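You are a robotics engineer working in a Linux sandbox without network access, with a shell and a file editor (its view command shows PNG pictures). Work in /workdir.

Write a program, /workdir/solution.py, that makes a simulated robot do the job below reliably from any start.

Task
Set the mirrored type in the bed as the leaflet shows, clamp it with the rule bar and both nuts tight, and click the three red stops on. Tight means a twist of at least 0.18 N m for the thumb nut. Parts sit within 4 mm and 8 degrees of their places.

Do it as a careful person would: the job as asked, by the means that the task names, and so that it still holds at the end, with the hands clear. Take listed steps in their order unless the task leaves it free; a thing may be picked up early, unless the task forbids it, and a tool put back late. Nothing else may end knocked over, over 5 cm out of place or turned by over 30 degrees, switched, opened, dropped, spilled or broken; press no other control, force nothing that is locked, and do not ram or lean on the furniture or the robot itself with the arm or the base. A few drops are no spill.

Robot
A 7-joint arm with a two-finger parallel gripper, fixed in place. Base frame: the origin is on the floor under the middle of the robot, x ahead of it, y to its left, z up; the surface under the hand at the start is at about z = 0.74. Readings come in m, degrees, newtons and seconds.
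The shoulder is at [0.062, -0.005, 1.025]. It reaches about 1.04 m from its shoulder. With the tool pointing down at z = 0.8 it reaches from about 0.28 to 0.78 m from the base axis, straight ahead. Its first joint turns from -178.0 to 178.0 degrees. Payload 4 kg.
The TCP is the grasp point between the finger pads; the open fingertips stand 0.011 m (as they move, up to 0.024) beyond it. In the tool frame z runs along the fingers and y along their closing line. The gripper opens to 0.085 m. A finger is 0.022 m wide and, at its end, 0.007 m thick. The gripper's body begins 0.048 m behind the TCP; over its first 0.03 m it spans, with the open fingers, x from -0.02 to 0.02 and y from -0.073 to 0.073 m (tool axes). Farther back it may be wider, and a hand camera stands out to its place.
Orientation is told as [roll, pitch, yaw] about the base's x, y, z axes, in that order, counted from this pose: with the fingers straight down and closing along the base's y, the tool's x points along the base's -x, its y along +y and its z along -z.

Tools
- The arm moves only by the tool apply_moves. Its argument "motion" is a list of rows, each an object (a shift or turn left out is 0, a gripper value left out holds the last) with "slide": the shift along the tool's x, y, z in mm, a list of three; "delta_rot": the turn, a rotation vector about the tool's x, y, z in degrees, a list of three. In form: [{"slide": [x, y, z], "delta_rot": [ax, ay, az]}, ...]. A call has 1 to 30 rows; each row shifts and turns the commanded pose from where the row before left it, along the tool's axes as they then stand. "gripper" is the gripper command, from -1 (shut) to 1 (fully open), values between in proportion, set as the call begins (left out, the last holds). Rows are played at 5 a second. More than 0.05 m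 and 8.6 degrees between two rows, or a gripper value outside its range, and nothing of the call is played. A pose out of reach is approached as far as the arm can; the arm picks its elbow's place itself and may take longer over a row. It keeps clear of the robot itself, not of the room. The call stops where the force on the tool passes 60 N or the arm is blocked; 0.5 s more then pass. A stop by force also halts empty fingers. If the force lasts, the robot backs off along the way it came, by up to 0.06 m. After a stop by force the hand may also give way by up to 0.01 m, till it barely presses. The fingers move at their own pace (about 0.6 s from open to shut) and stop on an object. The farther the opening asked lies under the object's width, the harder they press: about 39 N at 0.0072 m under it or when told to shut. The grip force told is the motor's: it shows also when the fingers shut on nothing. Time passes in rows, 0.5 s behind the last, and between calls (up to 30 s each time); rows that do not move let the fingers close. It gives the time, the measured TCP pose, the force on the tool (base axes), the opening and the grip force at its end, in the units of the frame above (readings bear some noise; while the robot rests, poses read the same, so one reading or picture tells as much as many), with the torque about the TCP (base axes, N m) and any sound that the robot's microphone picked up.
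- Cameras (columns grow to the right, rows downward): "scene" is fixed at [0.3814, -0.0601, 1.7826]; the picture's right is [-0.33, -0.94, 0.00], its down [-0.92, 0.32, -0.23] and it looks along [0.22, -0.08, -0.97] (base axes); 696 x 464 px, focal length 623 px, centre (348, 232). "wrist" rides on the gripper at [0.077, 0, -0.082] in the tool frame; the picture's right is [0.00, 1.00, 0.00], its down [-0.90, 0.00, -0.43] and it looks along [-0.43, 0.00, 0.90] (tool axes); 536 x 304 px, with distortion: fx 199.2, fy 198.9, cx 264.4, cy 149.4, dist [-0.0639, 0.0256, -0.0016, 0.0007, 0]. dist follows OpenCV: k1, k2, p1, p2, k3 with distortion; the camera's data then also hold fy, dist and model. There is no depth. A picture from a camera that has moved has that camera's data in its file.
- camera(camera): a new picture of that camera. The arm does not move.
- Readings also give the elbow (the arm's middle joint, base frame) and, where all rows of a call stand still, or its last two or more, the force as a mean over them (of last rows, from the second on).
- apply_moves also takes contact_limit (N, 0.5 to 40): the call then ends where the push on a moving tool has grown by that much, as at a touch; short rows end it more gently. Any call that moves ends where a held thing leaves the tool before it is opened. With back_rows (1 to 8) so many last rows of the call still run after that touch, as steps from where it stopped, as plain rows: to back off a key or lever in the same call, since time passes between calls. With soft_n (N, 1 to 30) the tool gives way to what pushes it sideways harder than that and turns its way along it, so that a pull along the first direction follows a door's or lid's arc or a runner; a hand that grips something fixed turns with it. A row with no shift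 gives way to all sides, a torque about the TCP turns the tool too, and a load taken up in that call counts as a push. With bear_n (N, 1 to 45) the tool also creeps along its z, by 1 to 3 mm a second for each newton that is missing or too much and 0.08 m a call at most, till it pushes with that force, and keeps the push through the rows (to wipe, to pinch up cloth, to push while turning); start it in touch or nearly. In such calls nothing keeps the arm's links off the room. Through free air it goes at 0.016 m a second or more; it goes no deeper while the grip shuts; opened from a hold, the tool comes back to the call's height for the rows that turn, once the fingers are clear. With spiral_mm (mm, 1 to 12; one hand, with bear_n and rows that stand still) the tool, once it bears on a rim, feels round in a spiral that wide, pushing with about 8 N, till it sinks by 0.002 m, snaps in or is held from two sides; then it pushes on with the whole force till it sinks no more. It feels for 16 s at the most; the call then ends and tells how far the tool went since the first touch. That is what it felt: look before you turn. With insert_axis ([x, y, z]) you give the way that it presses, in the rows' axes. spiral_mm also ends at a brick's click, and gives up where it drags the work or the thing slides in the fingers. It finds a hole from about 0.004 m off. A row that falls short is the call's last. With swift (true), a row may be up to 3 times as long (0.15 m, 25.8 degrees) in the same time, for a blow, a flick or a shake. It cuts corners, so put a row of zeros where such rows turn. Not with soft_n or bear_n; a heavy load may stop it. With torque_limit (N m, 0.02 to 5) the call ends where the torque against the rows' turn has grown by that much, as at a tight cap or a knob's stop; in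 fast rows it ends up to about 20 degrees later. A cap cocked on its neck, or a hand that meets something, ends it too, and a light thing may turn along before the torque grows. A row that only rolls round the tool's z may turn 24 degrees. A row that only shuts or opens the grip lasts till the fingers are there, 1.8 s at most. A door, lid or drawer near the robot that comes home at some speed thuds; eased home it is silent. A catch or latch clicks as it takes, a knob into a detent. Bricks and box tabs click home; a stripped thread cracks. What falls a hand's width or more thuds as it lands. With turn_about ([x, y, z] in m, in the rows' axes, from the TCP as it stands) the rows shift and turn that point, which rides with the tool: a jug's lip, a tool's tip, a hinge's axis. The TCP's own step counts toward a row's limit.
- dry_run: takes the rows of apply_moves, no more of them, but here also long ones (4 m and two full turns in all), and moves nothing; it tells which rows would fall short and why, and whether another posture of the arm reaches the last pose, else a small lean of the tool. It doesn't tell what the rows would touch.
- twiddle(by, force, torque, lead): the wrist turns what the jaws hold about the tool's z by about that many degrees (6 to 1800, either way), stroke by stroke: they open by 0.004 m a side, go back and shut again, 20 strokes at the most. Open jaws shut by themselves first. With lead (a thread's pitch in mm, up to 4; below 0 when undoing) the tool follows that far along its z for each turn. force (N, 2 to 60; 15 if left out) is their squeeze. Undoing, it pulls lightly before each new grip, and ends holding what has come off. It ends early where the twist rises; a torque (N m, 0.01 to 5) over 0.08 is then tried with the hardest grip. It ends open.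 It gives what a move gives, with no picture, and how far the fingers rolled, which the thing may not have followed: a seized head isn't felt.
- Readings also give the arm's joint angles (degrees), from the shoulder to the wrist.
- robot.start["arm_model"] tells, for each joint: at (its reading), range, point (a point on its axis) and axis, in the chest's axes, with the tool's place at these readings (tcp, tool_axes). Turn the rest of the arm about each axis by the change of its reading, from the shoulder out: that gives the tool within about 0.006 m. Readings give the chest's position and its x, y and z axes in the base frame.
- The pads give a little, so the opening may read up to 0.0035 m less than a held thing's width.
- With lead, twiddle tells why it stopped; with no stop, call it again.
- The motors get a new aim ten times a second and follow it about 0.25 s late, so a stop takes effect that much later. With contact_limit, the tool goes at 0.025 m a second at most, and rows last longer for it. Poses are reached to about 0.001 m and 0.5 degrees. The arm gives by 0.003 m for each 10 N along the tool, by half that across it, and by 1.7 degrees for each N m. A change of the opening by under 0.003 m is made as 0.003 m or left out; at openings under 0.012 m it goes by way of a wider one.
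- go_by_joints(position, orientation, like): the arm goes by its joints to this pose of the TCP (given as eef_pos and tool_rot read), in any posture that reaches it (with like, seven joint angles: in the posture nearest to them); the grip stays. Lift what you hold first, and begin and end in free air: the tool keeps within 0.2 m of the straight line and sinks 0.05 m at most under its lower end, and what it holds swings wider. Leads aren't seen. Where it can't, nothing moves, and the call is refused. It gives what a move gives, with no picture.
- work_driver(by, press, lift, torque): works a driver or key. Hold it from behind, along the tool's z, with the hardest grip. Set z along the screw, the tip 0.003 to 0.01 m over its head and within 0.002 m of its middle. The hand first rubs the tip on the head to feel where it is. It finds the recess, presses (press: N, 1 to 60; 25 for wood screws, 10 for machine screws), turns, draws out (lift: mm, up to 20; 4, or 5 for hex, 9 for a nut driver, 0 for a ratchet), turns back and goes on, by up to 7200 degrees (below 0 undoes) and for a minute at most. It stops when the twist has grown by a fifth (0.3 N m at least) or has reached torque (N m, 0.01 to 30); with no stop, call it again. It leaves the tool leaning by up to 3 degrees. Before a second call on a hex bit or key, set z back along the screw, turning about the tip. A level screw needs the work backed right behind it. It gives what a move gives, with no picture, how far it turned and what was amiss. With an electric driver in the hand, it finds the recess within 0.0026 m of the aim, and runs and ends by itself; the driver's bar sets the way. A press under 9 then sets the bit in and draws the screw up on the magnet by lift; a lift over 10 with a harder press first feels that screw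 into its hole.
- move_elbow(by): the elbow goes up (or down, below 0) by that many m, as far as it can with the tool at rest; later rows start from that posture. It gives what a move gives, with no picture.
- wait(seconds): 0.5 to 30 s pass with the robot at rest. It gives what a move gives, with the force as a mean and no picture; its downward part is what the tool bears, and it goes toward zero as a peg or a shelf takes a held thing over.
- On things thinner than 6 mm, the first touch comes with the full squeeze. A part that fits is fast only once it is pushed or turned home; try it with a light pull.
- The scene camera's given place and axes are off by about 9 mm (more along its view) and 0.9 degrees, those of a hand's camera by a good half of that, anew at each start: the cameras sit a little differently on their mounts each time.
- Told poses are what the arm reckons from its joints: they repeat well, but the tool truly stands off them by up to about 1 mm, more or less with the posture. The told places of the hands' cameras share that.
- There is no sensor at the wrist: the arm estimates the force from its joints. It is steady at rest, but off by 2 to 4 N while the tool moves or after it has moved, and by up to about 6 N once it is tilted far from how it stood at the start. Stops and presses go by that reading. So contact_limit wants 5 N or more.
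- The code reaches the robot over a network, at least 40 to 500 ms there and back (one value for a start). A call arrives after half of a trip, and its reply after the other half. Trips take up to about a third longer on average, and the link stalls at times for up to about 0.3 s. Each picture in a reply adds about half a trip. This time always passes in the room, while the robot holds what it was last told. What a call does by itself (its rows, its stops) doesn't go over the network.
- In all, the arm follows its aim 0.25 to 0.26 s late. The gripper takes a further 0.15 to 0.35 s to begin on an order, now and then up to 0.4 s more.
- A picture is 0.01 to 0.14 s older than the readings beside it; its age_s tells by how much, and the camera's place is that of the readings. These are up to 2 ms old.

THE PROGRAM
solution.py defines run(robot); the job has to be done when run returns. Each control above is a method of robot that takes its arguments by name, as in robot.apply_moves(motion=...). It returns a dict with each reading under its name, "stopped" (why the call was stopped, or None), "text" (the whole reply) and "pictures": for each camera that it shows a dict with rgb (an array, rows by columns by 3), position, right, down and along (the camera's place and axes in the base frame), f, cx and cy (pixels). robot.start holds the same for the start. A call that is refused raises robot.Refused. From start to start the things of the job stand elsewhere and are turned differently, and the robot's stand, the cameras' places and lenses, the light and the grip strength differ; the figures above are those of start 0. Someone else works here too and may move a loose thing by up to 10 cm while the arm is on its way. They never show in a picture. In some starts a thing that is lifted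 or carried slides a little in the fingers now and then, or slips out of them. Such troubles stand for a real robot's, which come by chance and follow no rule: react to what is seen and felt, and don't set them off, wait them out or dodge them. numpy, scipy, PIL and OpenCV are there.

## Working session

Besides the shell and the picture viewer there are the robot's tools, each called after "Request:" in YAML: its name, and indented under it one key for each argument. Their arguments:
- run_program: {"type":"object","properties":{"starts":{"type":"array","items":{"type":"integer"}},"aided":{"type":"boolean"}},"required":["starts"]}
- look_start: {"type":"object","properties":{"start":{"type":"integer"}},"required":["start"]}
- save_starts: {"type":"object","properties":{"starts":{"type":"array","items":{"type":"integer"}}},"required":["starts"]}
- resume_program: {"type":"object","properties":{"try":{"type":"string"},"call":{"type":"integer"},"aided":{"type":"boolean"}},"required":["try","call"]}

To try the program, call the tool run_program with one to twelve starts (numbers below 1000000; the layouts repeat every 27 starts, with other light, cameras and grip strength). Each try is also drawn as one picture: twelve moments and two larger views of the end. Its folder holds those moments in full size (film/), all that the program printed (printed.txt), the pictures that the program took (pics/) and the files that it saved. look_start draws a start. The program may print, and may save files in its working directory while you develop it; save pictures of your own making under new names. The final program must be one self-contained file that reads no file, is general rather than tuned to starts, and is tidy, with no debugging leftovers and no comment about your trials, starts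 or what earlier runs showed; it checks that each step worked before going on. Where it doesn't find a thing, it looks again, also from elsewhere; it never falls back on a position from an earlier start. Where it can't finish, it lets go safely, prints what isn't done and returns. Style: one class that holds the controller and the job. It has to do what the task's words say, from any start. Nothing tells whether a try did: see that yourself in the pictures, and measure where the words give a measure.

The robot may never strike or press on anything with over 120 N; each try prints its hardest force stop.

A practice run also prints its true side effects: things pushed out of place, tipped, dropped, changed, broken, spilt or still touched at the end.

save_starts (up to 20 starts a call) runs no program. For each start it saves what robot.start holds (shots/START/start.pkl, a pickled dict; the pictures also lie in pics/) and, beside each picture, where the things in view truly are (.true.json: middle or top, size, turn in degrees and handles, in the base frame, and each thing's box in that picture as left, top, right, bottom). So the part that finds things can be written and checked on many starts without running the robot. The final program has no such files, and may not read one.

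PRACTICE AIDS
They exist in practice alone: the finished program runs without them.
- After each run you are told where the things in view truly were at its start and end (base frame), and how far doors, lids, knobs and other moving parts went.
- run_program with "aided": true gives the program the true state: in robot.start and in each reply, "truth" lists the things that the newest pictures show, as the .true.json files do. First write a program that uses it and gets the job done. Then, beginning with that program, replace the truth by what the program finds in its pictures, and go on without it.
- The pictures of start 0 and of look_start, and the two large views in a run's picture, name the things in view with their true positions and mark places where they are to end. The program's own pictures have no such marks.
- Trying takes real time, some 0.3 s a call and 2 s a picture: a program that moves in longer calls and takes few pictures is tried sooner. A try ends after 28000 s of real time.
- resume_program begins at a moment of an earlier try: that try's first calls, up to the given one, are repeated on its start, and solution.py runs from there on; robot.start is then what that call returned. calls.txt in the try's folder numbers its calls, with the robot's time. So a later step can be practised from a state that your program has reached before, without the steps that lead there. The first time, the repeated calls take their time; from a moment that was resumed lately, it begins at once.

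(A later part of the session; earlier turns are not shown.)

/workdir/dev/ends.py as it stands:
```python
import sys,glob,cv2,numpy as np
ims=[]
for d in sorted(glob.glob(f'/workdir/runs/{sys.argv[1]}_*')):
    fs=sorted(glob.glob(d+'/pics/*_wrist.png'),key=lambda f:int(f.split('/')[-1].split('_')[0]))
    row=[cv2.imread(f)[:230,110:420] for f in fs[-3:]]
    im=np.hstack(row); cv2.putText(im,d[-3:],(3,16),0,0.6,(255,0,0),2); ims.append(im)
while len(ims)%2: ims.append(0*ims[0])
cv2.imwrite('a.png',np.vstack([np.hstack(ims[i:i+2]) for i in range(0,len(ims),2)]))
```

```bash
cd /workdir; sed -n 1250,1670p solution.py
```

```text
        part.pose = self.tool @ self.grip
        self.set_opening(self.held_width + 8)
        self.move(self.tool @ shift(z=-15), 6)
        self.move(self.tool @ shift(z=-25))

    def lower(self, height):
        """Goes straight down till the tool is at a height or meets something; gives how far it is still above."""
        for _ in range(3):
            before = self.tool[2, 3]
            if self.nudge((height - 0.8 - before) * Z, 3, contact_limit=6) or before - self.tool[2, 3] < 0.8:
                break
            if self.tool[2, 3] < height + 1 or not self.still_held():
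                break
            self.nudge(0.5 * Z)
        return self.tool[2, 3] - height

    def put_down(self, seat):
        """Sets the held part down on a free spot; tells whether the hand is empty."""
        arrived = self.travel(shift(z=30) @ seat @ inverse(self.grip), [seat @ inverse(self.grip)])
        if self.still_held() and arrived:
            self.see_held(self.picture(), (2, 2, 2, 4, 4, 4))
            tool = seat @ inverse(self.grip)
            self.move(shift(z=8) @ tool)
            above = self.lower(tool[2, 3])
            if self.still_held() and above < 5:
                part = self.held
                self.let_go()
                part.pose = shift(*(part.pose - seat)[:2, 3]) @ seat
                if 5 < lean(seat[:3, 2]) < 45:
                    self.lose(part)
        if self.still_held():
            self.failed_poses.append(seat @ inverse(self.grip))
        return not self.held

    def set_aside(self):
        """Frees the hand: puts down what it holds, as it holds it, wherever there is room."""
        part = self.held
        up = (self.tool @ self.grip)[2, :3]
        rest = max(part.form.rests, key=lambda rest: rest[2, :3] @ up + 0.3 * rest[2, 2])
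        for seats in self.free_spots(part, [rest], 4):
            costs = self.ease(shift(z=1.5) @ seats @ inverse(self.grip), self.held_width, 8, self.things())
            if costs.min() < np.inf and self.put_down(seats[costs.argmin()]):
                return
        self.lower(self.table)
        if self.still_held():
            self.let_go()
            self.lose(part)

    def fetch(self, part, seat):
        """Gets a part into the hand so that it can go to its seat in the bed; gives that seat, spun to suit."""
        for _ in range(20):
            self.seek(part)
            if part.form is STOP and not part.way_known:
                self.find_bore(part)
                continue
            plan = self.plan(part, self.holds(part, True), self.bed.pose @ seat @ part.form.spins)
            if plan:
                if self.pick(part, plan):
                    return inverse(self.bed.pose) @ plan.seat
                continue
            plan = self.plan_regrasp(part)
            if not plan:
                self.make_room(part)
            elif self.pick(part, plan) and not self.put_down(plan.seat):
                self.set_aside()
        raise RuntimeError(f"the {part.name} could not be taken")

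    def plan_shove(self, part):
        """A pose behind a part from which the shut fingertips push it to where it can be taken, and their way."""
        pose, things, plans = part.pose, self.things(but=[part]), []
        points, middle = carried(pose, part.form.corners), middle_of(part.form, pose)
        heights, sides = grid(np.arange(points[:, 2].min() + 2, points[:, 2].max() - 2.5, 0.5), (90, -90))
        for heading in range(0, 360, 15):
            way = turn(Z, heading)[:3, 0]
            path = frame(place=np.outer((5, 15, 30), way) + 2 * Z) @ pose
            if self.clearance(path, part.form.boxes, things).min() > 0.5:
                behind = middle + (((points - middle) @ way).min() - 11) * way
                tools = shift(*behind[:2], heights + fingertip(0)) @ turn(Z, heading + sides) @ DOWN
                costs = sum(self.ease(frame(place=far * way) @ tools, 0, 0, things) for far in (0, 17, 34))
                costs += 0.3 * (heights - heights[0]) + 0.2 * np.linalg.norm(behind - middle)
                plans.append(Record(cost=costs.min(), tool=tools[costs.argmin()], way=34 * way, end=path[-1]))
        for plan in sorted(plans, key=lambda plan: plan.cost)[:8]:
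            part.pose = shift(z=-2) @ plan.end
            onward = plan.cost < np.inf and self.plan_regrasp(part)
            part.pose = pose
            if onward:
                return plan
        return None

    def neighbours(self, part):
        """The loose parts that lie near enough to be in the hand's way, the nearest first."""
        others = [other for other in self.loose() if other is not part and other.pose is not None]
        own = solids(part.pose, part.form.boxes)
        apart = [gaps(own, solids(other.pose, other.form.boxes)).min() for other in others]
        return [others[k] for k in np.argsort(apart) if apart[k] < 60]

    def make_room(self, part):
        """Pushes a part that the jaws can't get at into the open, or else moves a neighbour away."""
        shove = self.plan_shove(part)
        if shove:
            self.set_opening(0)
            if self.travel(shift(z=30) @ shove.tool, [shove.tool]):
                self.untouched = False
                if self.lower(shove.tool[2, 3] + 0.8) < 1.5:
                    self.nudge(shove.way, 2, contact_limit=9)
                self.nudge(30 * Z - 0.1 * shove.way, 8)
            self.set_opening(40)
        else:
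            for other in self.neighbours(part):
                plan = self.plan_regrasp(other)
                if plan:
                    if self.pick(other, plan) and not self.put_down(plan.seat):
                        self.set_aside()
                    break
        self.lose(part)

    # ---------------------------------------------------------------------------------------- job

    def seated(self):
        return [part for part in self.parts if part.seat is not None]

    def move_bed(self, pose):
        self.bed.pose = pose
        for part in self.seated():
            part.pose = pose @ part.seat

    def find_bed(self):
        """Finds the bed anew, with all that sits in it, after it has been moved."""
        middle = self.bed.pose[:3, 3]
        views = self.look_round(middle, 300, 20)
        tilts, yaws = grid((-6, -3, 0, 3, 6), bearing(self.bed.pose[:3, 0]) + np.arange(-60, 61, 2))
        moved = Record(form=BED)
        if not views or not self.locate(moved, turn(Y, tilts) @ turn(Z, yaws), views, middle, (130, 130)):
            raise RuntimeError("the bed was lost from sight")
        self.move_bed(moved.pose)
        self.move_bed(self.fit(BED, moved.pose, views, (2, 2, 2, 2, 2, 1), screens=self.seated()).pose)
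        if np.linalg.norm(self.bed.pose[:3, 3] - middle) < 2:
            self.bed_share *= 0.7

    def sight_bed(self, views, give, screens=()):
        """The bed's pose by the views, as it creeps under the work; None, and a new search, if it isn't there."""
        bed = self.fit(BED, self.bed.pose, views, give, screens=[*self.seated(), *screens])
        return bed.pose if bed.share > self.bed_share else self.find_bed()

    def line_up(self, seat, height):
        """Brings the held part over its seat and looks at both; gives the tool's pose for that seat."""
        tool = self.bed.pose @ seat @ inverse(self.grip)
        if not self.travel(shift(z=height) @ tool, [tool]) or not self.still_held():
            return None
        view = self.picture()
        if not self.see_held(view, (2, 0.3, 0.7, 0.3, 1.7, 0.3)):
            return None
        load = Record(form=self.held.form, pose=view.tool @ self.grip)
        bed = self.sight_bed([view], (0.7, 0.7, 0.2, 0.03, 0.03, 0.2), [load])
        if bed is None:
            return None
        self.move_bed(between(self.bed.pose, bed, 0.4))
        tool = bed @ seat @ inverse(self.grip)
        room = self.clearance(tool[None], hand_boxes(self.held_width), self.things()).min()
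        return tool if room > -0.3 and lean(-tool[:3, 2]) < 8 else None

    def feed_in(self, tool, slack):
        """Lowers the held part to its seat, feeling round for the opening if it meets a rim."""
        above = self.lower(tool[2, 3])
        if above > slack and self.still_held():
            self.play([{}] * 3, bear_n=9, spiral_mm=3)
            self.move(frame(tool[:3, :3], self.tool[:3, 3]), 1)
            if self.still_held() and slack < self.tool[2, 3] - tool[2, 3] < above - 1.5:
                self.lower(tool[2, 3])
        return self.still_held() and self.tool[2, 3] - tool[2, 3] < slack

    def insert_block(self, seat):
        """Comes down beside the block's place, goes over to the neighbour, sinks in, and closes up the row."""
        tool = self.line_up(seat, 27)
        if tool is None:
            return False
        ahead = self.bed.pose[:3, 0]
        first = seat[0, 3] + self.held.form.width / 2 > POCKET[0] / 2 - 1
        beside = frame(place=7 * Z - 3 * ahead) @ tool
        self.move(shift(z=20) @ beside)
        self.move(beside, 5, contact_limit=9)
        self.trim(beside, 0.6)
        self.nudge((1 if first else 3) * ahead)
        if not self.feed_in(tool, 1.8):
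            return False
        self.nudge(1.2 * Z + (max(ahead @ (tool - self.tool)[:3, 3], 0) + 1.8) * ahead, 1)
        self.nudge(-1.2 * ahead)
        self.let_go()
        return True

    def insert_bar(self, seat):
        tool = self.line_up(seat, 28)
        if tool is None:
            return False
        self.move(shift(z=19) @ tool, 5)
        self.trim(shift(z=19) @ tool, 0.5)
        if not self.feed_in(tool, 4.5):
            return False
        self.see_held(self.picture(), (1, 0.3, 0.7, 0.3, 3, 0.3))
        if lean((self.tool @ self.grip)[:3, 2]) > 3:
            return False
        self.let_go()
        return True

    def twist(self, angle, torque):
        """Turns the nut between the jaws; gives how far the fingers went and the twist that stopped them."""
        self.note(self.robot.twiddle(by=float(angle), force=15, lead=float(np.copysign(PITCH, angle)), torque=torque))
        why = self.reply["stopped"] or ""
        slip = re.search(r"about ([\d.]+) N m", why)
        return abs(self.reply.get("fingers rolled", 0)), float(slip[1]) if slip else torque * ("twist" in why)

    def straddle(self, seat, angle):
        """Brings the open jaws down round a nut on its stud, with room left to follow it through an angle."""
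        nut = self.bed.pose @ seat
        height = fingertip(25) + 2 + PITCH * angle / 360
        if self.opening < 31:
            self.set_opening(37)
        heading = bearing((inverse(nut) @ self.tool)[:3, 0]) + 180
        self.move(nut @ shift(z=height) @ turn(Z, heading) @ DOWN, 4, contact_limit=9)
        return (inverse(nut) @ self.tool)[2, 3] < height + 3

    def turn_over(self):
        """Lays down a nut that slid past the thread: it is the wrong way up, and will be fetched as such."""
        nut = self.held
        self.set_aside()
        if nut.pose is not None:
            nut.pose = nut.pose @ shift(z=NUT_HEIGHT) @ turn(X, 180)
        return False

    def start_nut(self, seat):
        """Slips the nut over the stud's tip and runs it down to just over the bar, which one tight nut would tip."""
        tool = self.line_up(seat, 25)
        if tool is None:
            return False
        self.move(shift(z=14) @ tool, 5)
        self.trim(shift(z=14) @ tool, 0.6)
        if not self.feed_in(shift(z=THREAD - 3) @ tool, 5.5):
            return False
        if self.tool[2, 3] - tool[2, 3] < THREAD - 2.7:
            self.nudge(25 * Z, 4)
            return self.turn_over()
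        left, angle = 360 * (THREAD - 0.3) / PITCH, 480
        for _ in range(8):
            turned, felt = self.twist(angle, 0.3)
            left -= turned
            if left < 30 or felt and left < 360:
                break
            if felt:
                left += self.twist(-120, 0.5)[0]
            angle = min(left, 720)
            self.straddle(seat, angle)
        self.grip = inverse(self.tool) @ self.bed.pose @ seat
        self.let_go()
        return True

    def tighten(self, nut, torques):
        """Tries the torques on a nut till it holds one of them; gives the twist that it held."""
        tools = nut.pose @ turn(Z, np.arange(0, 360, 30)) @ shift(z=fingertip(25) + 3) @ DOWN
        joints, strains = self.postures(tools)
        tool = tools[(strains + abs(joints[:, 6]) / 100).argmin()]
        self.set_opening(39)
        if not self.travel(shift(z=30) @ tool, [tool]):
            return 0
        bed = self.sight_bed([self.picture()], (2, 2, 0.2, 0.03, 0.03, 1))
        if bed is None:
            return 0
        self.move_bed(bed)
        felt = 0
        for torque in torques:
            if not felt and self.straddle(nut.seat, 360):
                felt = self.twist(480 if torque <= SNUG else 240, torque)[1]
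        self.nudge(30 * Z, 8)
        return felt

    def rocking(self, point):
        """How the bed, where it overhangs the board, tips down to the table when it is pressed at a point."""
        outline = carried(self.bed.pose, BED_RIM.edges[:, AT])
        load = (2 * point + self.bed.pose[:3, 3]) / 3 * (1, 1, 0) + self.board.pose[2, 3] * Z
        levers = np.c_[(outline - load)[:, :2], np.ones(len(outline))]
        rest = linprog(Z, -levers, BOARD_THICKNESS * ~over(self.board, outline), bounds=(None, None))
        along_x, along_y, rise = rest.x if rest.success else np.zeros(3)
        return pose_of(np.r_[load + rise * Z, np.degrees([along_y, -along_x, 0])]) @ frame(place=-load)

    def press(self, tool, force):
        """Pushes on from a pose, following the bed as it tips, till something clicks or the force is reached."""
        tipped = self.rocking(tool[:3, 3]) @ tool
        drop, aim, clicked = max((tool - tipped)[2, 3], 1), self.tool, False
        for pushed in range(round((tool - aim)[2, 3]) + 2, 36, 2):
            share = np.clip(((tool - self.tool)[2, 3] + 1) / drop, 0, 1)
            touch = between(tool, tipped, share)
            goal = touch @ shift(z=pushed - share * drop)
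            self.move(self.tool @ inverse(aim) @ goal, 2)
            aim, clicked = goal, any(sound in str(self.reply.get("heard")) for sound in ("snap", "click"))
            if clicked or self.force[2] > force:
                break
        self.play(self.rows(self.tool @ inverse(aim) @ np.array([touch, tool]), 3) + [{}])
        return clicked

    def click_stop(self, seat):
        """Pushes the stop onto its pin; where it jams in the jaws, the fingertips press it home."""
        tool = self.line_up(seat, 25)
        if tool is None:
            return False
        self.move(shift(z=12) @ tool, 5)
        self.trim(shift(z=12) @ tool, 0.6)
        if not self.feed_in(tool, 3.5):
            return False
        stop = self.held
        stop.fast = self.press(frame(self.tool[:3, :3], (*self.tool[:2, 3], tool[2, 3] + 1)), 22)
        self.let_go()
        for force in (32, 45):
            if not stop.fast and self.sits(stop, seat @ shift(z=1), [self.picture()]):
                top = self.bed.pose @ seat @ shift(z=STOP_HEIGHT + 1 + fingertip(0))
                tool = frame(place=top[:3, 3]) @ turn(Z, bearing(self.tool[:3, 0]) + 180) @ DOWN
                self.set_opening(0)
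                self.move(shift(z=3) @ tool, 5, contact_limit=9)
                stop.fast = self.press(tool, force)
                self.nudge(15 * Z, 8)
                self.set_opening(30)
        return True

    def sits(self, part, seat, views):
        """Whether the views show a part in its seat."""
        pose = self.bed.pose @ seat
        others = [other for other in self.seated() if other is not part]
        fit = self.fit(part.form, pose, views, (1.5, 1.5, 1, 3, 3, 3), screens=others)
        miss = step_of(inverse(pose) @ fit.pose)
        return fit.share > 0.3 and (abs(miss) < (2.5, 2.5, 2.5, 3.5, 5, 5.5)).all()

    def install(self, part, seat, insert):
        """Takes a part to its seat, again and again till it is seen to sit there."""
        if part.seat is not None:
            return
        self.failed_poses = []
        for _ in range(7):
            spun = self.fetch(part, seat)
            for _ in range(3):
                inserted = self.still_held() and insert(spun)
                if inserted or not self.still_held():
                    break
                self.nudge(20 * Z, 5)
            else:
                self.set_aside()
                self.lose(part)
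            if inserted:
                if self.sits(part, spun, [self.picture()]) or self.sits(part, spun, self.inspect(part)):
                    part.seat, part.pose = spun, self.bed.pose @ spun
                    return
                self.lose(part)
        raise RuntimeError(f"the {part.name} would not go into its place")

    def all_sit(self):
        """Looks the forme over from three sides; a part that is not in its seat counts as loose again."""
        views = self.look_round(self.bed.pose[:3, 3], 190, 15)
        bed = self.sight_bed(views, (2, 2, 0.5, 0.2, 0.2, 1))
        if bed is not None:
            self.move_bed(bed)
        amiss = [part for part in self.seated()
                 if not self.sits(part, part.seat, views) and not self.sits(part, part.seat, self.inspect(part))]
        for part in amiss:
            self.lose(part)
        return not amiss

    def survey(self):
        """Finds all that stands and lies on the table."""
        views = self.overview()
        for reach, distance in SWEEPS:
            sweep = self.sweep(reach, distance)
            share = self.find_surroundings(views + sweep)
            if share > 0.55:
                break
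        if share < 0.25:
            raise RuntimeError("the leaflet was not found")
        self.take_stock(sweep, self.board.pose[:3, 3] + (45, 0, 0), (300, 520))

    def set_type(self):
        for y, names in ROWS.items():
            edge = POCKET[0] / 2
            for name in names:
                block, = [block for block in self.blocks if block.form is BLOCKS[name]]
                self.install(block, shift(edge - block.form.width / 2, y, -POCKET_DEPTH), self.insert_block)
                edge -= block.form.width + 0.1

    def clamp(self):
        """Lays the bar on and tightens the nuts in turn, lightly first, till both hold well over the twist asked."""
        self.install(self.bar, shift(z=BAR_SEAT), self.insert_bar)
        for nut, stud in zip(self.nuts, STUDS):
            self.install(nut, shift(*stud, BAR_SEAT + BAR_THICKNESS), self.start_nut)
        for _ in range(2):
            for torques in ([SNUG] * 3, (FIRM, TIGHT), (FIRM, TIGHT, TIGHT)):
                for nut in self.nuts:
                    nut.fast = self.tighten(nut, torques) >= TIGHT
            if all(nut.fast for nut in self.nuts):
                break

    def click_stops(self):
        for stop, pin in zip(self.stops, PINS):
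            self.install(stop, shift(*pin), self.click_stop)

    def work(self):
        try:
            self.survey()
            for step in (self.set_type, self.clamp, self.click_stops):
                step()
                if not self.all_sit():
                    step()
        except (RuntimeError, self.robot.Refused) as trouble:
            print(f"Stopped: {trouble}.")
            if self.still_held():
                self.set_aside()
        self.move(self.raised(self.tool, 100), 30)
        undone = [f"{part.name} not in place" for part in self.loose()]
        undone += [f"{part.name} not fast" for part in self.nuts + self.stops if not part.fast]
        print("Not done: " + ", ".join(undone) if undone else "The type is set and clamped, and the stops are on.")


def run(robot):
    Typesetter(robot).work()
```

```bash
cd /workdir/runs; cat 047_*/calls.txt 048_*/calls.txt | awk '{$1="";$2="";$3="";print}' | sed 's/[0-9.]\+/N/g' | sort | uniq -c | sort -rn | head -20
```

```text
  11973    apply_moves
   2956    camera
   2561    dry_run
    585    move_elbow
    303    twiddle
      5    go_by_joints
```

Request:
run_program:
  starts: [326,327,328,329,330,331,332,333,334,335,336,337]

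```text
start 326: the program ran to its end; ended at 1747 s after 747 calls; force stops 0; side effects: none; picture: runs/049_start326/film.png
truly, at the start (base frame, m): type bed middle [0.603, 0.125, 0.764], turned -90.0 degrees; letter n block middle [0.646, 0.345, 0.761], turned -90.0 degrees; letter i block middle [0.573, 0.305, 0.761], turned -2.0 degrees; letter g block middle [0.735, -0.211, 0.757], turned -37.0 degrees; letter h block middle [0.707, 0.345, 0.761], turned 18.0 degrees; letter t block middle [0.646, 0.29, 0.761], turned 90.0 degrees; star block middle [0.765, -0.031, 0.761], turned 63.0 degrees; letter o block middle [0.551, 0.463, 0.757], turned -44.0 degrees; letter w block middle [0.764, 0.418, 0.761], turned -78.0 degrees; letter l block middle [0.653, 0.426, 0.761], turned -117.0 degrees; moon block middle [0.519, 0.293, 0.761], turned 76.0 degrees; brass rule bar middle [0.805, 0.207, 0.749], turned -92.0 degrees; thumb nut middle [0.595, -0.066, 0.754], turned 140.0 degrees; thumb nut middle [0.691, -0.109, 0.754], turned -179.0 degrees; lay stop middle [0.522, -0.11, 0.756], turned 103.0 degrees; lay stop middle [0.658, -0.19, 0.756], turned 102.0 degrees
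truly, at the end (base frame, m): type bed middle [0.604, 0.124, 0.764], turned -91.0 degrees; letter n block middle [0.639, 0.08, 0.768], turned 89.0 degrees; letter i block middle [0.64, 0.1, 0.768], turned 89.0 degrees; letter g block middle [0.64, 0.118, 0.768], turned -91.0 degrees; letter h block middle [0.64, 0.143, 0.769], turned -91.0 degrees; letter t block middle [0.64, 0.167, 0.769], turned -91.0 degrees; star block middle [0.568, 0.076, 0.768], turned -91.0 degrees; letter o block middle [0.568, 0.098, 0.768], turned 89.0 degrees; letter w block middle [0.568, 0.129, 0.768], turned -90.0 degrees; letter l block middle [0.568, 0.155, 0.769], turned -90.0 degrees; moon block middle [0.569, 0.172, 0.769], turned -90.0 degrees; brass rule bar middle [0.604, 0.124, 0.771], turned -91.0 degrees; thumb nut middle [0.605, 0.216, 0.773], turned 128.0 degrees; thumb nut middle [0.603, 0.032, 0.773], turned -144.0 degrees; lay stop middle [0.66, 0.201, 0.772], turned 122.0 degrees; lay stop middle [0.531, 0.089, 0.772], turned 58.0 degrees
The type is set and clamped, and the stops are on.

start 327: the program ran to its end; ended at 1728 s after 749 calls; force stops 0; side effects: none; picture: runs/049_start327/film.png
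truly, at the start (base frame, m): type bed middle [0.484, 0.119, 0.764], turned 8.0 degrees; letter n block middle [0.58, 0.286, 0.761], turned -142.0 degrees; letter i block middle [0.701, 0.374, 0.761], turned 1.0 degrees; letter g block middle [0.497, -0.078, 0.761], turned -180.0 degrees; letter h block middle [0.735, 0.478, 0.752], turned 178.0 degrees; letter t block middle [0.663, 0.384, 0.761], turned 160.0 degrees; star block middle [0.762, 0.212, 0.752], turned -125.0 degrees; letter o block middle [0.468, 0.298, 0.761], turned 110.0 degrees; letter w block middle [0.622, 0.467, 0.756], turned 58.0 degrees; letter l block middle [0.654, 0.322, 0.761], turned -159.0 degrees; moon block middle [0.493, 0.438, 0.761], turned -49.0 degrees; brass rule bar middle [0.732, 0.062, 0.762], turned -99.0 degrees; thumb nut middle [0.518, -0.127, 0.754], turned -102.0 degrees; thumb nut middle [0.65, -0.148, 0.754], turned -19.0 degrees; lay stop middle [0.632, 0.215, 0.756], turned -132.0 degrees; lay stop middle [0.651, -0.022, 0.756], turned 147.0 degrees
truly, at the end (base frame, m): type bed middle [0.485, 0.119, 0.764], turned 8.0 degrees; letter n block middle [0.523, 0.161, 0.768], turned -172.0 degrees; letter i block middle [0.504, 0.158, 0.768], turned 8.0 degrees; letter g block middle [0.485, 0.156, 0.768], turned 8.0 degrees; letter h block middle [0.461, 0.152, 0.768], turned 8.0 degrees; letter t block middle [0.438, 0.148, 0.768], turned 8.0 degrees; star block middle [0.538, 0.091, 0.768], turned 8.0 degrees; letter o block middle [0.516, 0.088, 0.768], turned -172.0 degrees; letter w block middle [0.486, 0.083, 0.768], turned 8.0 degrees; letter l block middle [0.46, 0.08, 0.768], turned 8.0 degrees; moon block middle [0.443, 0.077, 0.769], turned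 8.0 degrees; brass rule bar middle [0.485, 0.12, 0.771], turned 8.0 degrees; thumb nut middle [0.576, 0.132, 0.773], turned -22.0 degrees; thumb nut middle [0.394, 0.106, 0.773], turned -102.0 degrees; lay stop middle [0.531, 0.053, 0.772], turned 78.0 degrees; lay stop middle [0.4, 0.163, 0.772], turned -57.0 degrees
The type is set and clamped, and the stops are on.

start 328: the program ran to its end; ended at 1688 s after 674 calls; force stops 0; side effects: none; picture: runs/049_start328/film.png
truly, at the start (base frame, m): type bed middle [0.562, 0.039, 0.764], turned 100.0 degrees; letter n block middle [0.57, 0.371, 0.752], turned -76.0 degrees; letter i block middle [0.648, 0.314, 0.761], turned -106.0 degrees; letter g block middle [0.686, -0.252, 0.761], turned -91.0 degrees; letter h block middle [0.634, 0.223, 0.761], turned -89.0 degrees; letter t block middle [0.582, 0.295, 0.761], turned -91.0 degrees; star block middle [0.759, -0.004, 0.752], turned 177.0 degrees; letter o block middle [0.447, 0.23, 0.758], turned -128.0 degrees; letter w block middle [0.739, 0.343, 0.757], turned -162.0 degrees; letter l block middle [0.655, 0.369, 0.752], turned -142.0 degrees; moon block middle [0.642, 0.27, 0.761], turned -45.0 degrees; brass rule bar middle [0.701, 0.025, 0.766], turned -90.0 degrees; thumb nut middle [0.492, -0.285, 0.754], turned -106.0 degrees; thumb nut middle [0.466, -0.192, 0.754], turned 135.0 degrees; lay stop middle [0.534, -0.307, 0.747], turned -93.0 degrees; lay stop middle [0.607, -0.165, 0.756], turned -40.0 degrees
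truly, at the end (base frame, m): type bed middle [0.563, 0.04, 0.764], turned 99.0 degrees; letter n block middle [0.521, 0.076, 0.768], turned -81.0 degrees; letter i block middle [0.524, 0.057, 0.768], turned -81.0 degrees; letter g block middle [0.527, 0.039, 0.768], turned 99.0 degrees; letter h block middle [0.531, 0.015, 0.769], turned -81.0 degrees; letter t block middle [0.535, -0.009, 0.769], turned 99.0 degrees; star block middle [0.591, 0.093, 0.768], turned 100.0 degrees; letter o block middle [0.594, 0.072, 0.768], turned 100.0 degrees; letter w block middle [0.599, 0.042, 0.769], turned 100.0 degrees; letter l block middle [0.603, 0.016, 0.769], turned 100.0 degrees; moon block middle [0.606, -0.001, 0.769], turned 100.0 degrees; brass rule bar middle [0.562, 0.04, 0.771], turned 99.0 degrees; thumb nut middle [0.578, -0.051, 0.773], turned -174.0 degrees; thumb nut middle [0.548, 0.131, 0.773], turned 110.0 degrees; lay stop middle [0.628, 0.087, 0.772], turned 141.0 degrees; lay stop middle [0.522, -0.046, 0.772], turned 95.0 degrees
The type is set and clamped, and the stops are on.

start 329: the program ran to its end; ended at 1731 s after 933 calls; force stops 0; side effects: none; picture: runs/049_start329/film.png
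truly, at the start (base frame, m): type bed middle [0.581, 0.186, 0.764], turned 161.0 degrees; letter n block middle [0.567, 0.522, 0.752], turned -119.0 degrees; letter i block middle [0.67, 0.519, 0.752], turned -62.0 degrees; letter g block middle [0.647, 0.023, 0.761], turned -70.0 degrees; letter h block middle [0.699, 0.344, 0.761], turned 30.0 degrees; letter t block middle [0.631, 0.38, 0.761], turned 145.0 degrees; star block middle [0.791, 0.334, 0.757], turned -72.0 degrees; letter o block middle [0.498, 0.341, 0.758], turned 126.0 degrees; letter w block middle [0.693, 0.42, 0.761], turned 168.0 degrees; letter l block middle [0.564, 0.454, 0.761], turned -3.0 degrees; moon block middle [0.509, 0.396, 0.761], turned -125.0 degrees; brass rule bar middle [0.751, 0.175, 0.766], turned -90.0 degrees; thumb nut middle [0.516, 0.014, 0.754], turned -5.0 degrees; thumb nut middle [0.598, -0.118, 0.754], turned 86.0 degrees; lay stop middle [0.703, -0.054, 0.756], turned 140.0 degrees; lay stop middle [0.488, -0.088, 0.747], turned -175.0 degrees
truly, at the end (base frame, m): type bed middle [0.581, 0.187, 0.764], turned 161.0 degrees; letter n block middle [0.529, 0.168, 0.768], turned 161.0 degrees; letter i block middle [0.547, 0.161, 0.768], turned 161.0 degrees; letter g block middle [0.565, 0.155, 0.768], turned 161.0 degrees; letter h block middle [0.588, 0.147, 0.768], turned 161.0 degrees; letter t block middle [0.61, 0.139, 0.769], turned 161.0 degrees; star block middle [0.548, 0.236, 0.768], turned 161.0 degrees; letter o block middle [0.568, 0.229, 0.768], turned 161.0 degrees; letter w block middle [0.597, 0.219, 0.768], turned 161.0 degrees; letter l block middle [0.622, 0.211, 0.769], turned 161.0 degrees; moon block middle [0.638, 0.205, 0.769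], turned 161.0 degrees; brass rule bar middle [0.582, 0.186, 0.771], turned -19.0 degrees; thumb nut middle [0.495, 0.217, 0.773], turned -18.0 degrees; thumb nut middle [0.668, 0.156, 0.773], turned 143.0 degrees; lay stop middle [0.637, 0.109, 0.772], turned 151.0 degrees; lay stop middle [0.639, 0.243, 0.772], turned -30.0 degrees
The type is set and clamped, and the stops are on.

start 330: the program ran to its end; ended at 1527 s after 789 calls; force stops 0; side effects: none; picture: runs/049_start330/film.png
truly, at the start (base frame, m): type bed middle [0.461, 0.027, 0.764], turned -114.0 degrees; letter n block middle [0.699, 0.374, 0.752], turned 97.0 degrees; letter i block middle [0.463, 0.28, 0.761], turned 2.0 degrees; letter g block middle [0.477, -0.197, 0.761], turned -90.0 degrees; letter h block middle [0.647, 0.254, 0.761], turned 1.0 degrees; letter t block middle [0.572, 0.283, 0.761], turned 142.0 degrees; star block middle [0.725, 0.234, 0.761], turned -117.0 degrees; letter o block middle [0.524, 0.37, 0.752], turned 176.0 degrees; letter w block middle [0.588, 0.216, 0.761], turned 40.0 degrees; letter l block middle [0.591, 0.368, 0.749], turned 55.0 degrees; moon block middle [0.524, 0.222, 0.761], turned 119.0 degrees; brass rule bar middle [0.768, 0.052, 0.749], turned -100.0 degrees; thumb nut middle [0.606, -0.302, 0.751], turned -46.0 degrees; thumb nut middle [0.597, -0.22, 0.754], turned -128.0 degrees; lay stop middle [0.46, -0.15, 0.756], turned 108.0 degrees; lay stop middle [0.659, -0.168, 0.756], turned -172.0 degrees
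truly, at the end (base frame, m): type bed middle [0.461, 0.027, 0.764], turned -115.0 degrees; letter n block middle [0.476, -0.028, 0.768], turned -115.0 degrees; letter i block middle [0.484, -0.01, 0.768], turned 65.0 degrees; letter g block middle [0.492, 0.007, 0.768], turned -115.0 degrees; letter h block middle [0.502, 0.029, 0.769], turned 66.0 degrees; letter t block middle [0.512, 0.051, 0.769], turned -115.0 degrees; star block middle [0.408, -0.002, 0.768], turned -115.0 degrees; letter o block middle [0.418, 0.017, 0.768], turned -115.0 degrees; letter w block middle [0.43, 0.045, 0.768], turned -115.0 degrees; letter l block middle [0.441, 0.069, 0.769], turned -115.0 degrees; moon block middle [0.448, 0.085, 0.769], turned -115.0 degrees; brass rule bar middle [0.461, 0.026, 0.771], turned 65.0 degrees; thumb nut middle [0.422, -0.057, 0.773], turned -121.0 degrees; thumb nut middle [0.499, 0.11, 0.773], turned -119.0 degrees; lay stop middle [0.544, 0.074, 0.772], turned 112.0 degrees; lay stop middle [0.411, 0.09, 0.772], turned -30.0 degrees
The type is set and clamped, and the stops are on.

start 331: the program ran to its end; ended at 1436 s after 700 calls; force stops 0; side effects: none; picture: runs/049_start331/film.png
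truly, at the start (base frame, m): type bed middle [0.56, 0.031, 0.764], turned 168.0 degrees; letter n block middle [0.708, 0.242, 0.761], turned -65.0 degrees; letter i block middle [0.59, 0.341, 0.761], turned 44.0 degrees; letter g block middle [0.673, -0.25, 0.761], turned -167.0 degrees; letter h block middle [0.544, 0.285, 0.761], turned -98.0 degrees; letter t block middle [0.699, 0.182, 0.761], turned 101.0 degrees; star block middle [0.822, -0.05, 0.752], turned -76.0 degrees; letter o block middle [0.637, 0.193, 0.761], turned 19.0 degrees; letter w block middle [0.755, 0.321, 0.761], turned 56.0 degrees; letter l block middle [0.542, 0.181, 0.761], turned -178.0 degrees; moon block middle [0.548, 0.353, 0.758], turned 0.0 degrees; brass rule bar middle [0.751, 0.025, 0.766], turned -90.0 degrees; thumb nut middle [0.565, -0.131, 0.754], turned 7.0 degrees; thumb nut middle [0.609, -0.118, 0.754], turned -47.0 degrees; lay stop middle [0.497, -0.237, 0.747], turned 162.0 degrees; lay stop middle [0.592, -0.195, 0.756], turned 147.0 degrees
truly, at the end (base frame, m): type bed middle [0.56, 0.032, 0.764], turned 168.0 degrees; letter n block middle [0.51, 0.006, 0.768], turned -13.0 degrees; letter i block middle [0.529, 0.002, 0.768], turned -13.0 degrees; letter g block middle [0.547, -0.002, 0.768], turned 167.0 degrees; letter h block middle [0.571, -0.007, 0.769], turned 168.0 degrees; letter t block middle [0.594, -0.012, 0.769], turned 167.0 degrees; star block middle [0.521, 0.077, 0.768], turned 167.0 degrees; letter o block middle [0.542, 0.073, 0.768], turned -13.0 degrees; letter w block middle [0.572, 0.066, 0.768], turned 167.0 degrees; letter l block middle [0.598, 0.06, 0.769], turned 167.0 degrees; moon block middle [0.614, 0.056, 0.769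], turned 167.0 degrees; brass rule bar middle [0.56, 0.031, 0.771], turned -13.0 degrees; thumb nut middle [0.47, 0.052, 0.773], turned -177.0 degrees; thumb nut middle [0.65, 0.012, 0.773], turned 36.0 degrees; lay stop middle [0.541, 0.11, 0.772], turned 111.0 degrees; lay stop middle [0.625, -0.039, 0.772], turned -179.0 degrees
The type is set and clamped, and the stops are on.

start 332: the program ran to its end; ended at 1763 s after 729 calls; force stops 0; side effects: none; picture: runs/049_start332/film.png
truly, at the start (base frame, m): type bed middle [0.553, 0.025, 0.764], turned -90.0 degrees; letter n block middle [0.741, 0.346, 0.756], turned -162.0 degrees; letter i block middle [0.543, 0.257, 0.761], turned -46.0 degrees; letter g block middle [0.445, -0.217, 0.757], turned 110.0 degrees; letter h block middle [0.692, 0.274, 0.761], turned -27.0 degrees; letter t block middle [0.511, 0.196, 0.761], turned -52.0 degrees; star block middle [0.767, 0.107, 0.752], turned 11.0 degrees; letter o block middle [0.523, 0.359, 0.757], turned -35.0 degrees; letter w block middle [0.662, 0.188, 0.761], turned 36.0 degrees; letter l block middle [0.461, 0.261, 0.761], turned 166.0 degrees; moon block middle [0.658, 0.364, 0.756], turned 33.0 degrees; brass rule bar middle [0.729, -0.056, 0.763], turned -60.0 degrees; thumb nut middle [0.658, -0.133, 0.754], turned 66.0 degrees; thumb nut middle [0.667, -0.203, 0.754], turned -176.0 degrees; lay stop middle [0.494, -0.191, 0.756], turned -150.0 degrees; lay stop middle [0.599, -0.171, 0.756], turned -132.0 degrees
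truly, at the end (base frame, m): type bed middle [0.554, 0.024, 0.764], turned -90.0 degrees; letter n block middle [0.589, -0.019, 0.768], turned -90.0 degrees; letter i block middle [0.59, 0.001, 0.768], turned 90.0 degrees; letter g block middle [0.59, 0.019, 0.768], turned -90.0 degrees; letter h block middle [0.589, 0.044, 0.769], turned -90.0 degrees; letter t block middle [0.589, 0.067, 0.769], turned -90.0 degrees; star block middle [0.518, -0.023, 0.768], turned -90.0 degrees; letter o block middle [0.518, -0.002, 0.768], turned -90.0 degrees; letter w block middle [0.518, 0.029, 0.768], turned -90.0 degrees; letter l block middle [0.518, 0.055, 0.769], turned -90.0 degrees; moon block middle [0.518, 0.072, 0.769], turned -90.0 degrees; brass rule bar middle [0.554, 0.025, 0.771], turned 90.0 degrees; thumb nut middle [0.554, 0.116, 0.773], turned 41.0 degrees; thumb nut middle [0.553, -0.068, 0.773], turned 111.0 degrees; lay stop middle [0.482, 0.061, 0.772], turned -59.0 degrees; lay stop middle [0.481, -0.011, 0.772], turned -59.0 degrees
The type is set and clamped, and the stops are on.

start 333: the program ran to its end; ended at 1535 s after 780 calls; force stops 0; side effects: none; picture: runs/049_start333/film.png
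truly, at the start (base frame, m): type bed middle [0.508, 0.159, 0.764], turned -172.0 degrees; letter n block middle [0.595, 0.52, 0.752], turned -180.0 degrees; letter i block middle [0.513, 0.45, 0.761], turned -90.0 degrees; letter g block middle [0.647, -0.06, 0.761], turned 148.0 degrees; letter h block middle [0.647, 0.396, 0.761], turned -150.0 degrees; letter t block middle [0.596, 0.34, 0.761], turned 90.0 degrees; star block middle [0.679, 0.055, 0.761], turned -132.0 degrees; letter o block middle [0.45, 0.343, 0.758], turned 149.0 degrees; letter w block middle [0.671, 0.512, 0.757], turned -168.0 degrees; letter l block middle [0.578, 0.434, 0.761], turned 106.0 degrees; moon block middle [0.43, 0.425, 0.747], turned 166.0 degrees; brass rule bar middle [0.741, -0.002, 0.754], turned 88.0 degrees; thumb nut middle [0.565, -0.052, 0.754], turned 145.0 degrees; thumb nut middle [0.47, -0.085, 0.754], turned -26.0 degrees; lay stop middle [0.472, 0.013, 0.756], turned -168.0 degrees; lay stop middle [0.552, 0.002, 0.756], turned 142.0 degrees
truly, at the end (base frame, m): type bed middle [0.508, 0.159, 0.764], turned -172.0 degrees; letter n block middle [0.47, 0.118, 0.768], turned 8.0 degrees; letter i block middle [0.49, 0.12, 0.768], turned -172.0 degrees; letter g block middle [0.508, 0.123, 0.768], turned -172.0 degrees; letter h block middle [0.532, 0.126, 0.769], turned -172.0 degrees; letter t block middle [0.555, 0.13, 0.769], turned -172.0 degrees; star block middle [0.456, 0.188, 0.768], turned -172.0 degrees; letter o block middle [0.477, 0.191, 0.768], turned 8.0 degrees; letter w block middle [0.507, 0.195, 0.768], turned -172.0 degrees; letter l block middle [0.533, 0.199, 0.769], turned -172.0 degrees; moon block middle [0.55, 0.201, 0.769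], turned -172.0 degrees; brass rule bar middle [0.509, 0.159, 0.771], turned 8.0 degrees; thumb nut middle [0.599, 0.172, 0.773], turned -63.0 degrees; thumb nut middle [0.417, 0.147, 0.773], turned -116.0 degrees; lay stop middle [0.534, 0.236, 0.772], turned 55.0 degrees; lay stop middle [0.463, 0.226, 0.772], turned -88.0 degrees
The type is set and clamped, and the stops are on.

start 334: the program ran to its end; ended at 1835 s after 774 calls; force stops 0; side effects: none; picture: runs/049_start334/film.png
truly, at the start (base frame, m): type bed middle [0.534, -0.048, 0.764], turned 1.0 degrees; letter n block middle [0.655, 0.231, 0.761], turned 13.0 degrees; letter i block middle [0.603, 0.315, 0.752], turned -104.0 degrees; letter g block middle [0.585, -0.323, 0.761], turned -35.0 degrees; letter h block middle [0.478, 0.185, 0.752], turned 167.0 degrees; letter t block middle [0.515, 0.097, 0.761], turned 141.0 degrees; star block middle [0.759, 0.152, 0.761], turned -156.0 degrees; letter o block middle [0.663, 0.312, 0.752], turned -99.0 degrees; letter w block middle [0.785, 0.233, 0.759], turned -93.0 degrees; letter l block middle [0.699, 0.252, 0.761], turned 8.0 degrees; moon block middle [0.537, 0.324, 0.747], turned -41.0 degrees; brass rule bar middle [0.775, 0.005, 0.764], turned -111.0 degrees; thumb nut middle [0.677, -0.32, 0.754], turned 58.0 degrees; thumb nut middle [0.634, -0.169, 0.754], turned -92.0 degrees; lay stop middle [0.497, -0.203, 0.747], turned -162.0 degrees; lay stop middle [0.624, -0.211, 0.756], turned -51.0 degrees
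truly, at the end (base frame, m): type bed middle [0.534, -0.048, 0.764], turned 1.0 degrees; letter n block middle [0.577, -0.011, 0.768], turned 1.0 degrees; letter i block middle [0.557, -0.012, 0.768], turned 1.0 degrees; letter g block middle [0.539, -0.012, 0.768], turned 1.0 degrees; letter h block middle [0.514, -0.013, 0.768], turned 1.0 degrees; letter t block middle [0.49, -0.014, 0.769], turned 2.0 degrees; star block middle [0.583, -0.083, 0.768], turned 1.0 degrees; letter o block middle [0.562, -0.083, 0.768], turned 1.0 degrees; letter w block middle [0.531, -0.084, 0.768], turned 2.0 degrees; letter l block middle [0.505, -0.085, 0.769], turned 2.0 degrees; moon block middle [0.488, -0.085, 0.769], turned 2.0 degrees; brass rule bar middle [0.534, -0.048, 0.771], turned -179.0 degrees; thumb nut middle [0.442, -0.051, 0.773], turned -5.0 degrees; thumb nut middle [0.626, -0.046, 0.773], turned 149.0 degrees; lay stop middle [0.572, -0.119, 0.772], turned 68.0 degrees; lay stop middle [0.455, 0.005, 0.772], turned -47.0 degrees
The type is set and clamped, and the stops are on.

start 335: the program ran to its end; ended at 1732 s after 762 calls; force stops 0; side effects: none; picture: runs/049_start335/film.png
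truly, at the start (base frame, m): type bed middle [0.482, 0.078, 0.764], turned 25.0 degrees; letter n block middle [0.445, 0.239, 0.757], turned -75.0 degrees; letter i block middle [0.709, 0.358, 0.761], turned -119.0 degrees; letter g block middle [0.494, -0.094, 0.761], turned 95.0 degrees; letter h block middle [0.609, 0.239, 0.761], turned 108.0 degrees; letter t block middle [0.666, 0.421, 0.752], turned 177.0 degrees; star block middle [0.76, 0.226, 0.752], turned 175.0 degrees; letter o block middle [0.553, 0.348, 0.761], turned 92.0 degrees; letter w block middle [0.459, 0.298, 0.761], turned 63.0 degrees; letter l block middle [0.614, 0.383, 0.761], turned -121.0 degrees; moon block middle [0.532, 0.423, 0.752], turned -161.0 degrees; brass rule bar middle [0.701, 0.075, 0.766], turned -90.0 degrees; thumb nut middle [0.665, -0.073, 0.754], turned -179.0 degrees; thumb nut middle [0.546, -0.274, 0.745], turned 105.0 degrees; lay stop middle [0.472, -0.165, 0.756], turned 103.0 degrees; lay stop middle [0.651, 0.045, 0.756], turned 11.0 degrees
truly, at the end (base frame, m): type bed middle [0.483, 0.078, 0.764], turned 24.0 degrees; letter n block middle [0.507, 0.129, 0.768], turned -156.0 degrees; letter i block middle [0.49, 0.12, 0.768], turned -156.0 degrees; letter g block middle [0.473, 0.113, 0.768], turned 24.0 degrees; letter h block middle [0.45, 0.103, 0.769], turned -156.0 degrees; letter t block middle [0.429, 0.093, 0.769], turned 25.0 degrees; star block middle [0.542, 0.065, 0.768], turned 24.0 degrees; letter o block middle [0.522, 0.056, 0.768], turned 24.0 degrees; letter w block middle [0.494, 0.044, 0.768], turned 24.0 degrees; letter l block middle [0.47, 0.033, 0.769], turned 24.0 degrees; moon block middle [0.455, 0.026, 0.769],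 turned 25.0 degrees; brass rule bar middle [0.483, 0.079, 0.771], turned 24.0 degrees; thumb nut middle [0.399, 0.04, 0.773], turned 175.0 degrees; thumb nut middle [0.567, 0.116, 0.773], turned -128.0 degrees; lay stop middle [0.48, -0.002, 0.772], turned -78.0 degrees; lay stop middle [0.546, 0.027, 0.772], turned 91.0 degrees
The type is set and clamped, and the stops are on.

start 336: the program ran to its end; ended at 1754 s after 831 calls; force stops 0; side effects: none; picture: runs/049_start336/film.png
truly, at the start (base frame, m): type bed middle [0.553, 0.125, 0.764], turned -90.0 degrees; letter n block middle [0.516, 0.365, 0.761], turned -20.0 degrees; letter i block middle [0.716, 0.475, 0.752], turned 167.0 degrees; letter g block middle [0.604, -0.04, 0.761], turned 161.0 degrees; letter h block middle [0.547, 0.47, 0.752], turned 84.0 degrees; letter t block middle [0.617, 0.47, 0.752], turned 94.0 degrees; star block middle [0.767, 0.103, 0.752], turned 75.0 degrees; letter o block middle [0.634, 0.339, 0.761], turned -52.0 degrees; letter w block middle [0.699, 0.359, 0.761], turned -16.0 degrees; letter l block middle [0.641, 0.409, 0.761], turned 170.0 degrees; moon block middle [0.459, 0.386, 0.761], turned -156.0 degrees; brass rule bar middle [0.701, 0.125, 0.766], turned -90.0 degrees; thumb nut middle [0.542, -0.025, 0.754], turned -68.0 degrees; thumb nut middle [0.452, -0.029, 0.752], turned -82.0 degrees; lay stop middle [0.664, -0.057, 0.756], turned 83.0 degrees; lay stop middle [0.534, -0.13, 0.756], turned 176.0 degrees
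truly, at the end (base frame, m): type bed middle [0.554, 0.125, 0.764], turned -90.0 degrees; letter n block middle [0.59, 0.082, 0.768], turned -90.0 degrees; letter i block middle [0.59, 0.101, 0.768], turned 90.0 degrees; letter g block middle [0.59, 0.12, 0.768], turned -90.0 degrees; letter h block middle [0.59, 0.144, 0.768], turned 90.0 degrees; letter t block middle [0.59, 0.168, 0.769], turned -89.0 degrees; star block middle [0.518, 0.077, 0.768], turned -90.0 degrees; letter o block middle [0.519, 0.098, 0.768], turned -90.0 degrees; letter w block middle [0.519, 0.129, 0.768], turned -90.0 degrees; letter l block middle [0.519, 0.155, 0.769], turned -90.0 degrees; moon block middle [0.518, 0.172, 0.769], turned -89.0 degrees; brass rule bar middle [0.555, 0.125, 0.771], turned 90.0 degrees; thumb nut middle [0.554, 0.217, 0.773], turned 111.0 degrees; thumb nut middle [0.554, 0.033, 0.773], turned -179.0 degrees; lay stop middle [0.482, 0.089, 0.772], turned -176.0 degrees; lay stop middle [0.482, 0.161, 0.772], turned 167.0 degrees
The type is set and clamped, and the stops are on.

start 337: the program ran to its end; ended at 1441 s after 678 calls; force stops 0; side effects: none; picture: runs/049_start337/film.png
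truly, at the start (base frame, m): type bed middle [0.486, 0.01, 0.764], turned 83.0 degrees; letter n block middle [0.645, 0.063, 0.761], turned 61.0 degrees; letter i block middle [0.539, 0.304, 0.761], turned 109.0 degrees; letter g block middle [0.561, -0.22, 0.761], turned 43.0 degrees; letter h block middle [0.451, 0.236, 0.759], turned 133.0 degrees; letter t block middle [0.581, 0.194, 0.761], turned -9.0 degrees; star block middle [0.772, 0.158, 0.752], turned 176.0 degrees; letter o block middle [0.535, 0.374, 0.752], turned 140.0 degrees; letter w block middle [0.597, 0.264, 0.761], turned -176.0 degrees; letter l block middle [0.732, 0.372, 0.752], turned -103.0 degrees; moon block middle [0.648, 0.156, 0.761], turned 151.0 degrees; brass rule bar middle [0.701, 0.025, 0.766], turned -90.0 degrees; thumb nut middle [0.683, -0.206, 0.754], turned -11.0 degrees; thumb nut middle [0.65, -0.287, 0.754], turned 47.0 degrees; lay stop middle [0.517, -0.267, 0.756], turned -72.0 degrees; lay stop middle [0.476, -0.216, 0.756], turned -157.0 degrees
truly, at the end (base frame, m): type bed middle [0.487, 0.011, 0.764], turned 82.0 degrees; letter n block middle [0.457, 0.059, 0.768], turned 82.0 degrees; letter i block middle [0.454, 0.039, 0.768], turned -98.0 degrees; letter g block middle [0.452, 0.021, 0.768], turned 82.0 degrees; letter h block middle [0.448, -0.003, 0.768], turned 82.0 degrees; letter t block middle [0.445, -0.027, 0.768], turned 82.0 degrees; star block middle [0.528, 0.054, 0.768], turned 82.0 degrees; letter o block middle [0.526, 0.033, 0.768], turned -98.0 degrees; letter w block middle [0.522, 0.002, 0.768], turned 82.0 degrees; letter l block middle [0.518, -0.024, 0.768], turned 82.0 degrees; moon block middle [0.516, -0.04, 0.769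], turned 82.0 degrees; brass rule bar middle [0.486, 0.011, 0.771], turned -98.0 degrees; thumb nut middle [0.499, 0.102, 0.773], turned -20.0 degrees; thumb nut middle [0.474, -0.08, 0.773], turned -17.0 degrees; lay stop middle [0.553, -0.034, 0.772], turned -162.0 degrees; lay stop middle [0.422, -0.059, 0.772], turned -37.0 degrees
The type is set and clamped, and the stops are on.
```

```bash
cd /workdir/dev; python ends.py 049; cmp final_047.py ../solution.py && cmp ../runs/049_start337/solution.py ../solution.py && echo same
```

```text
same
```

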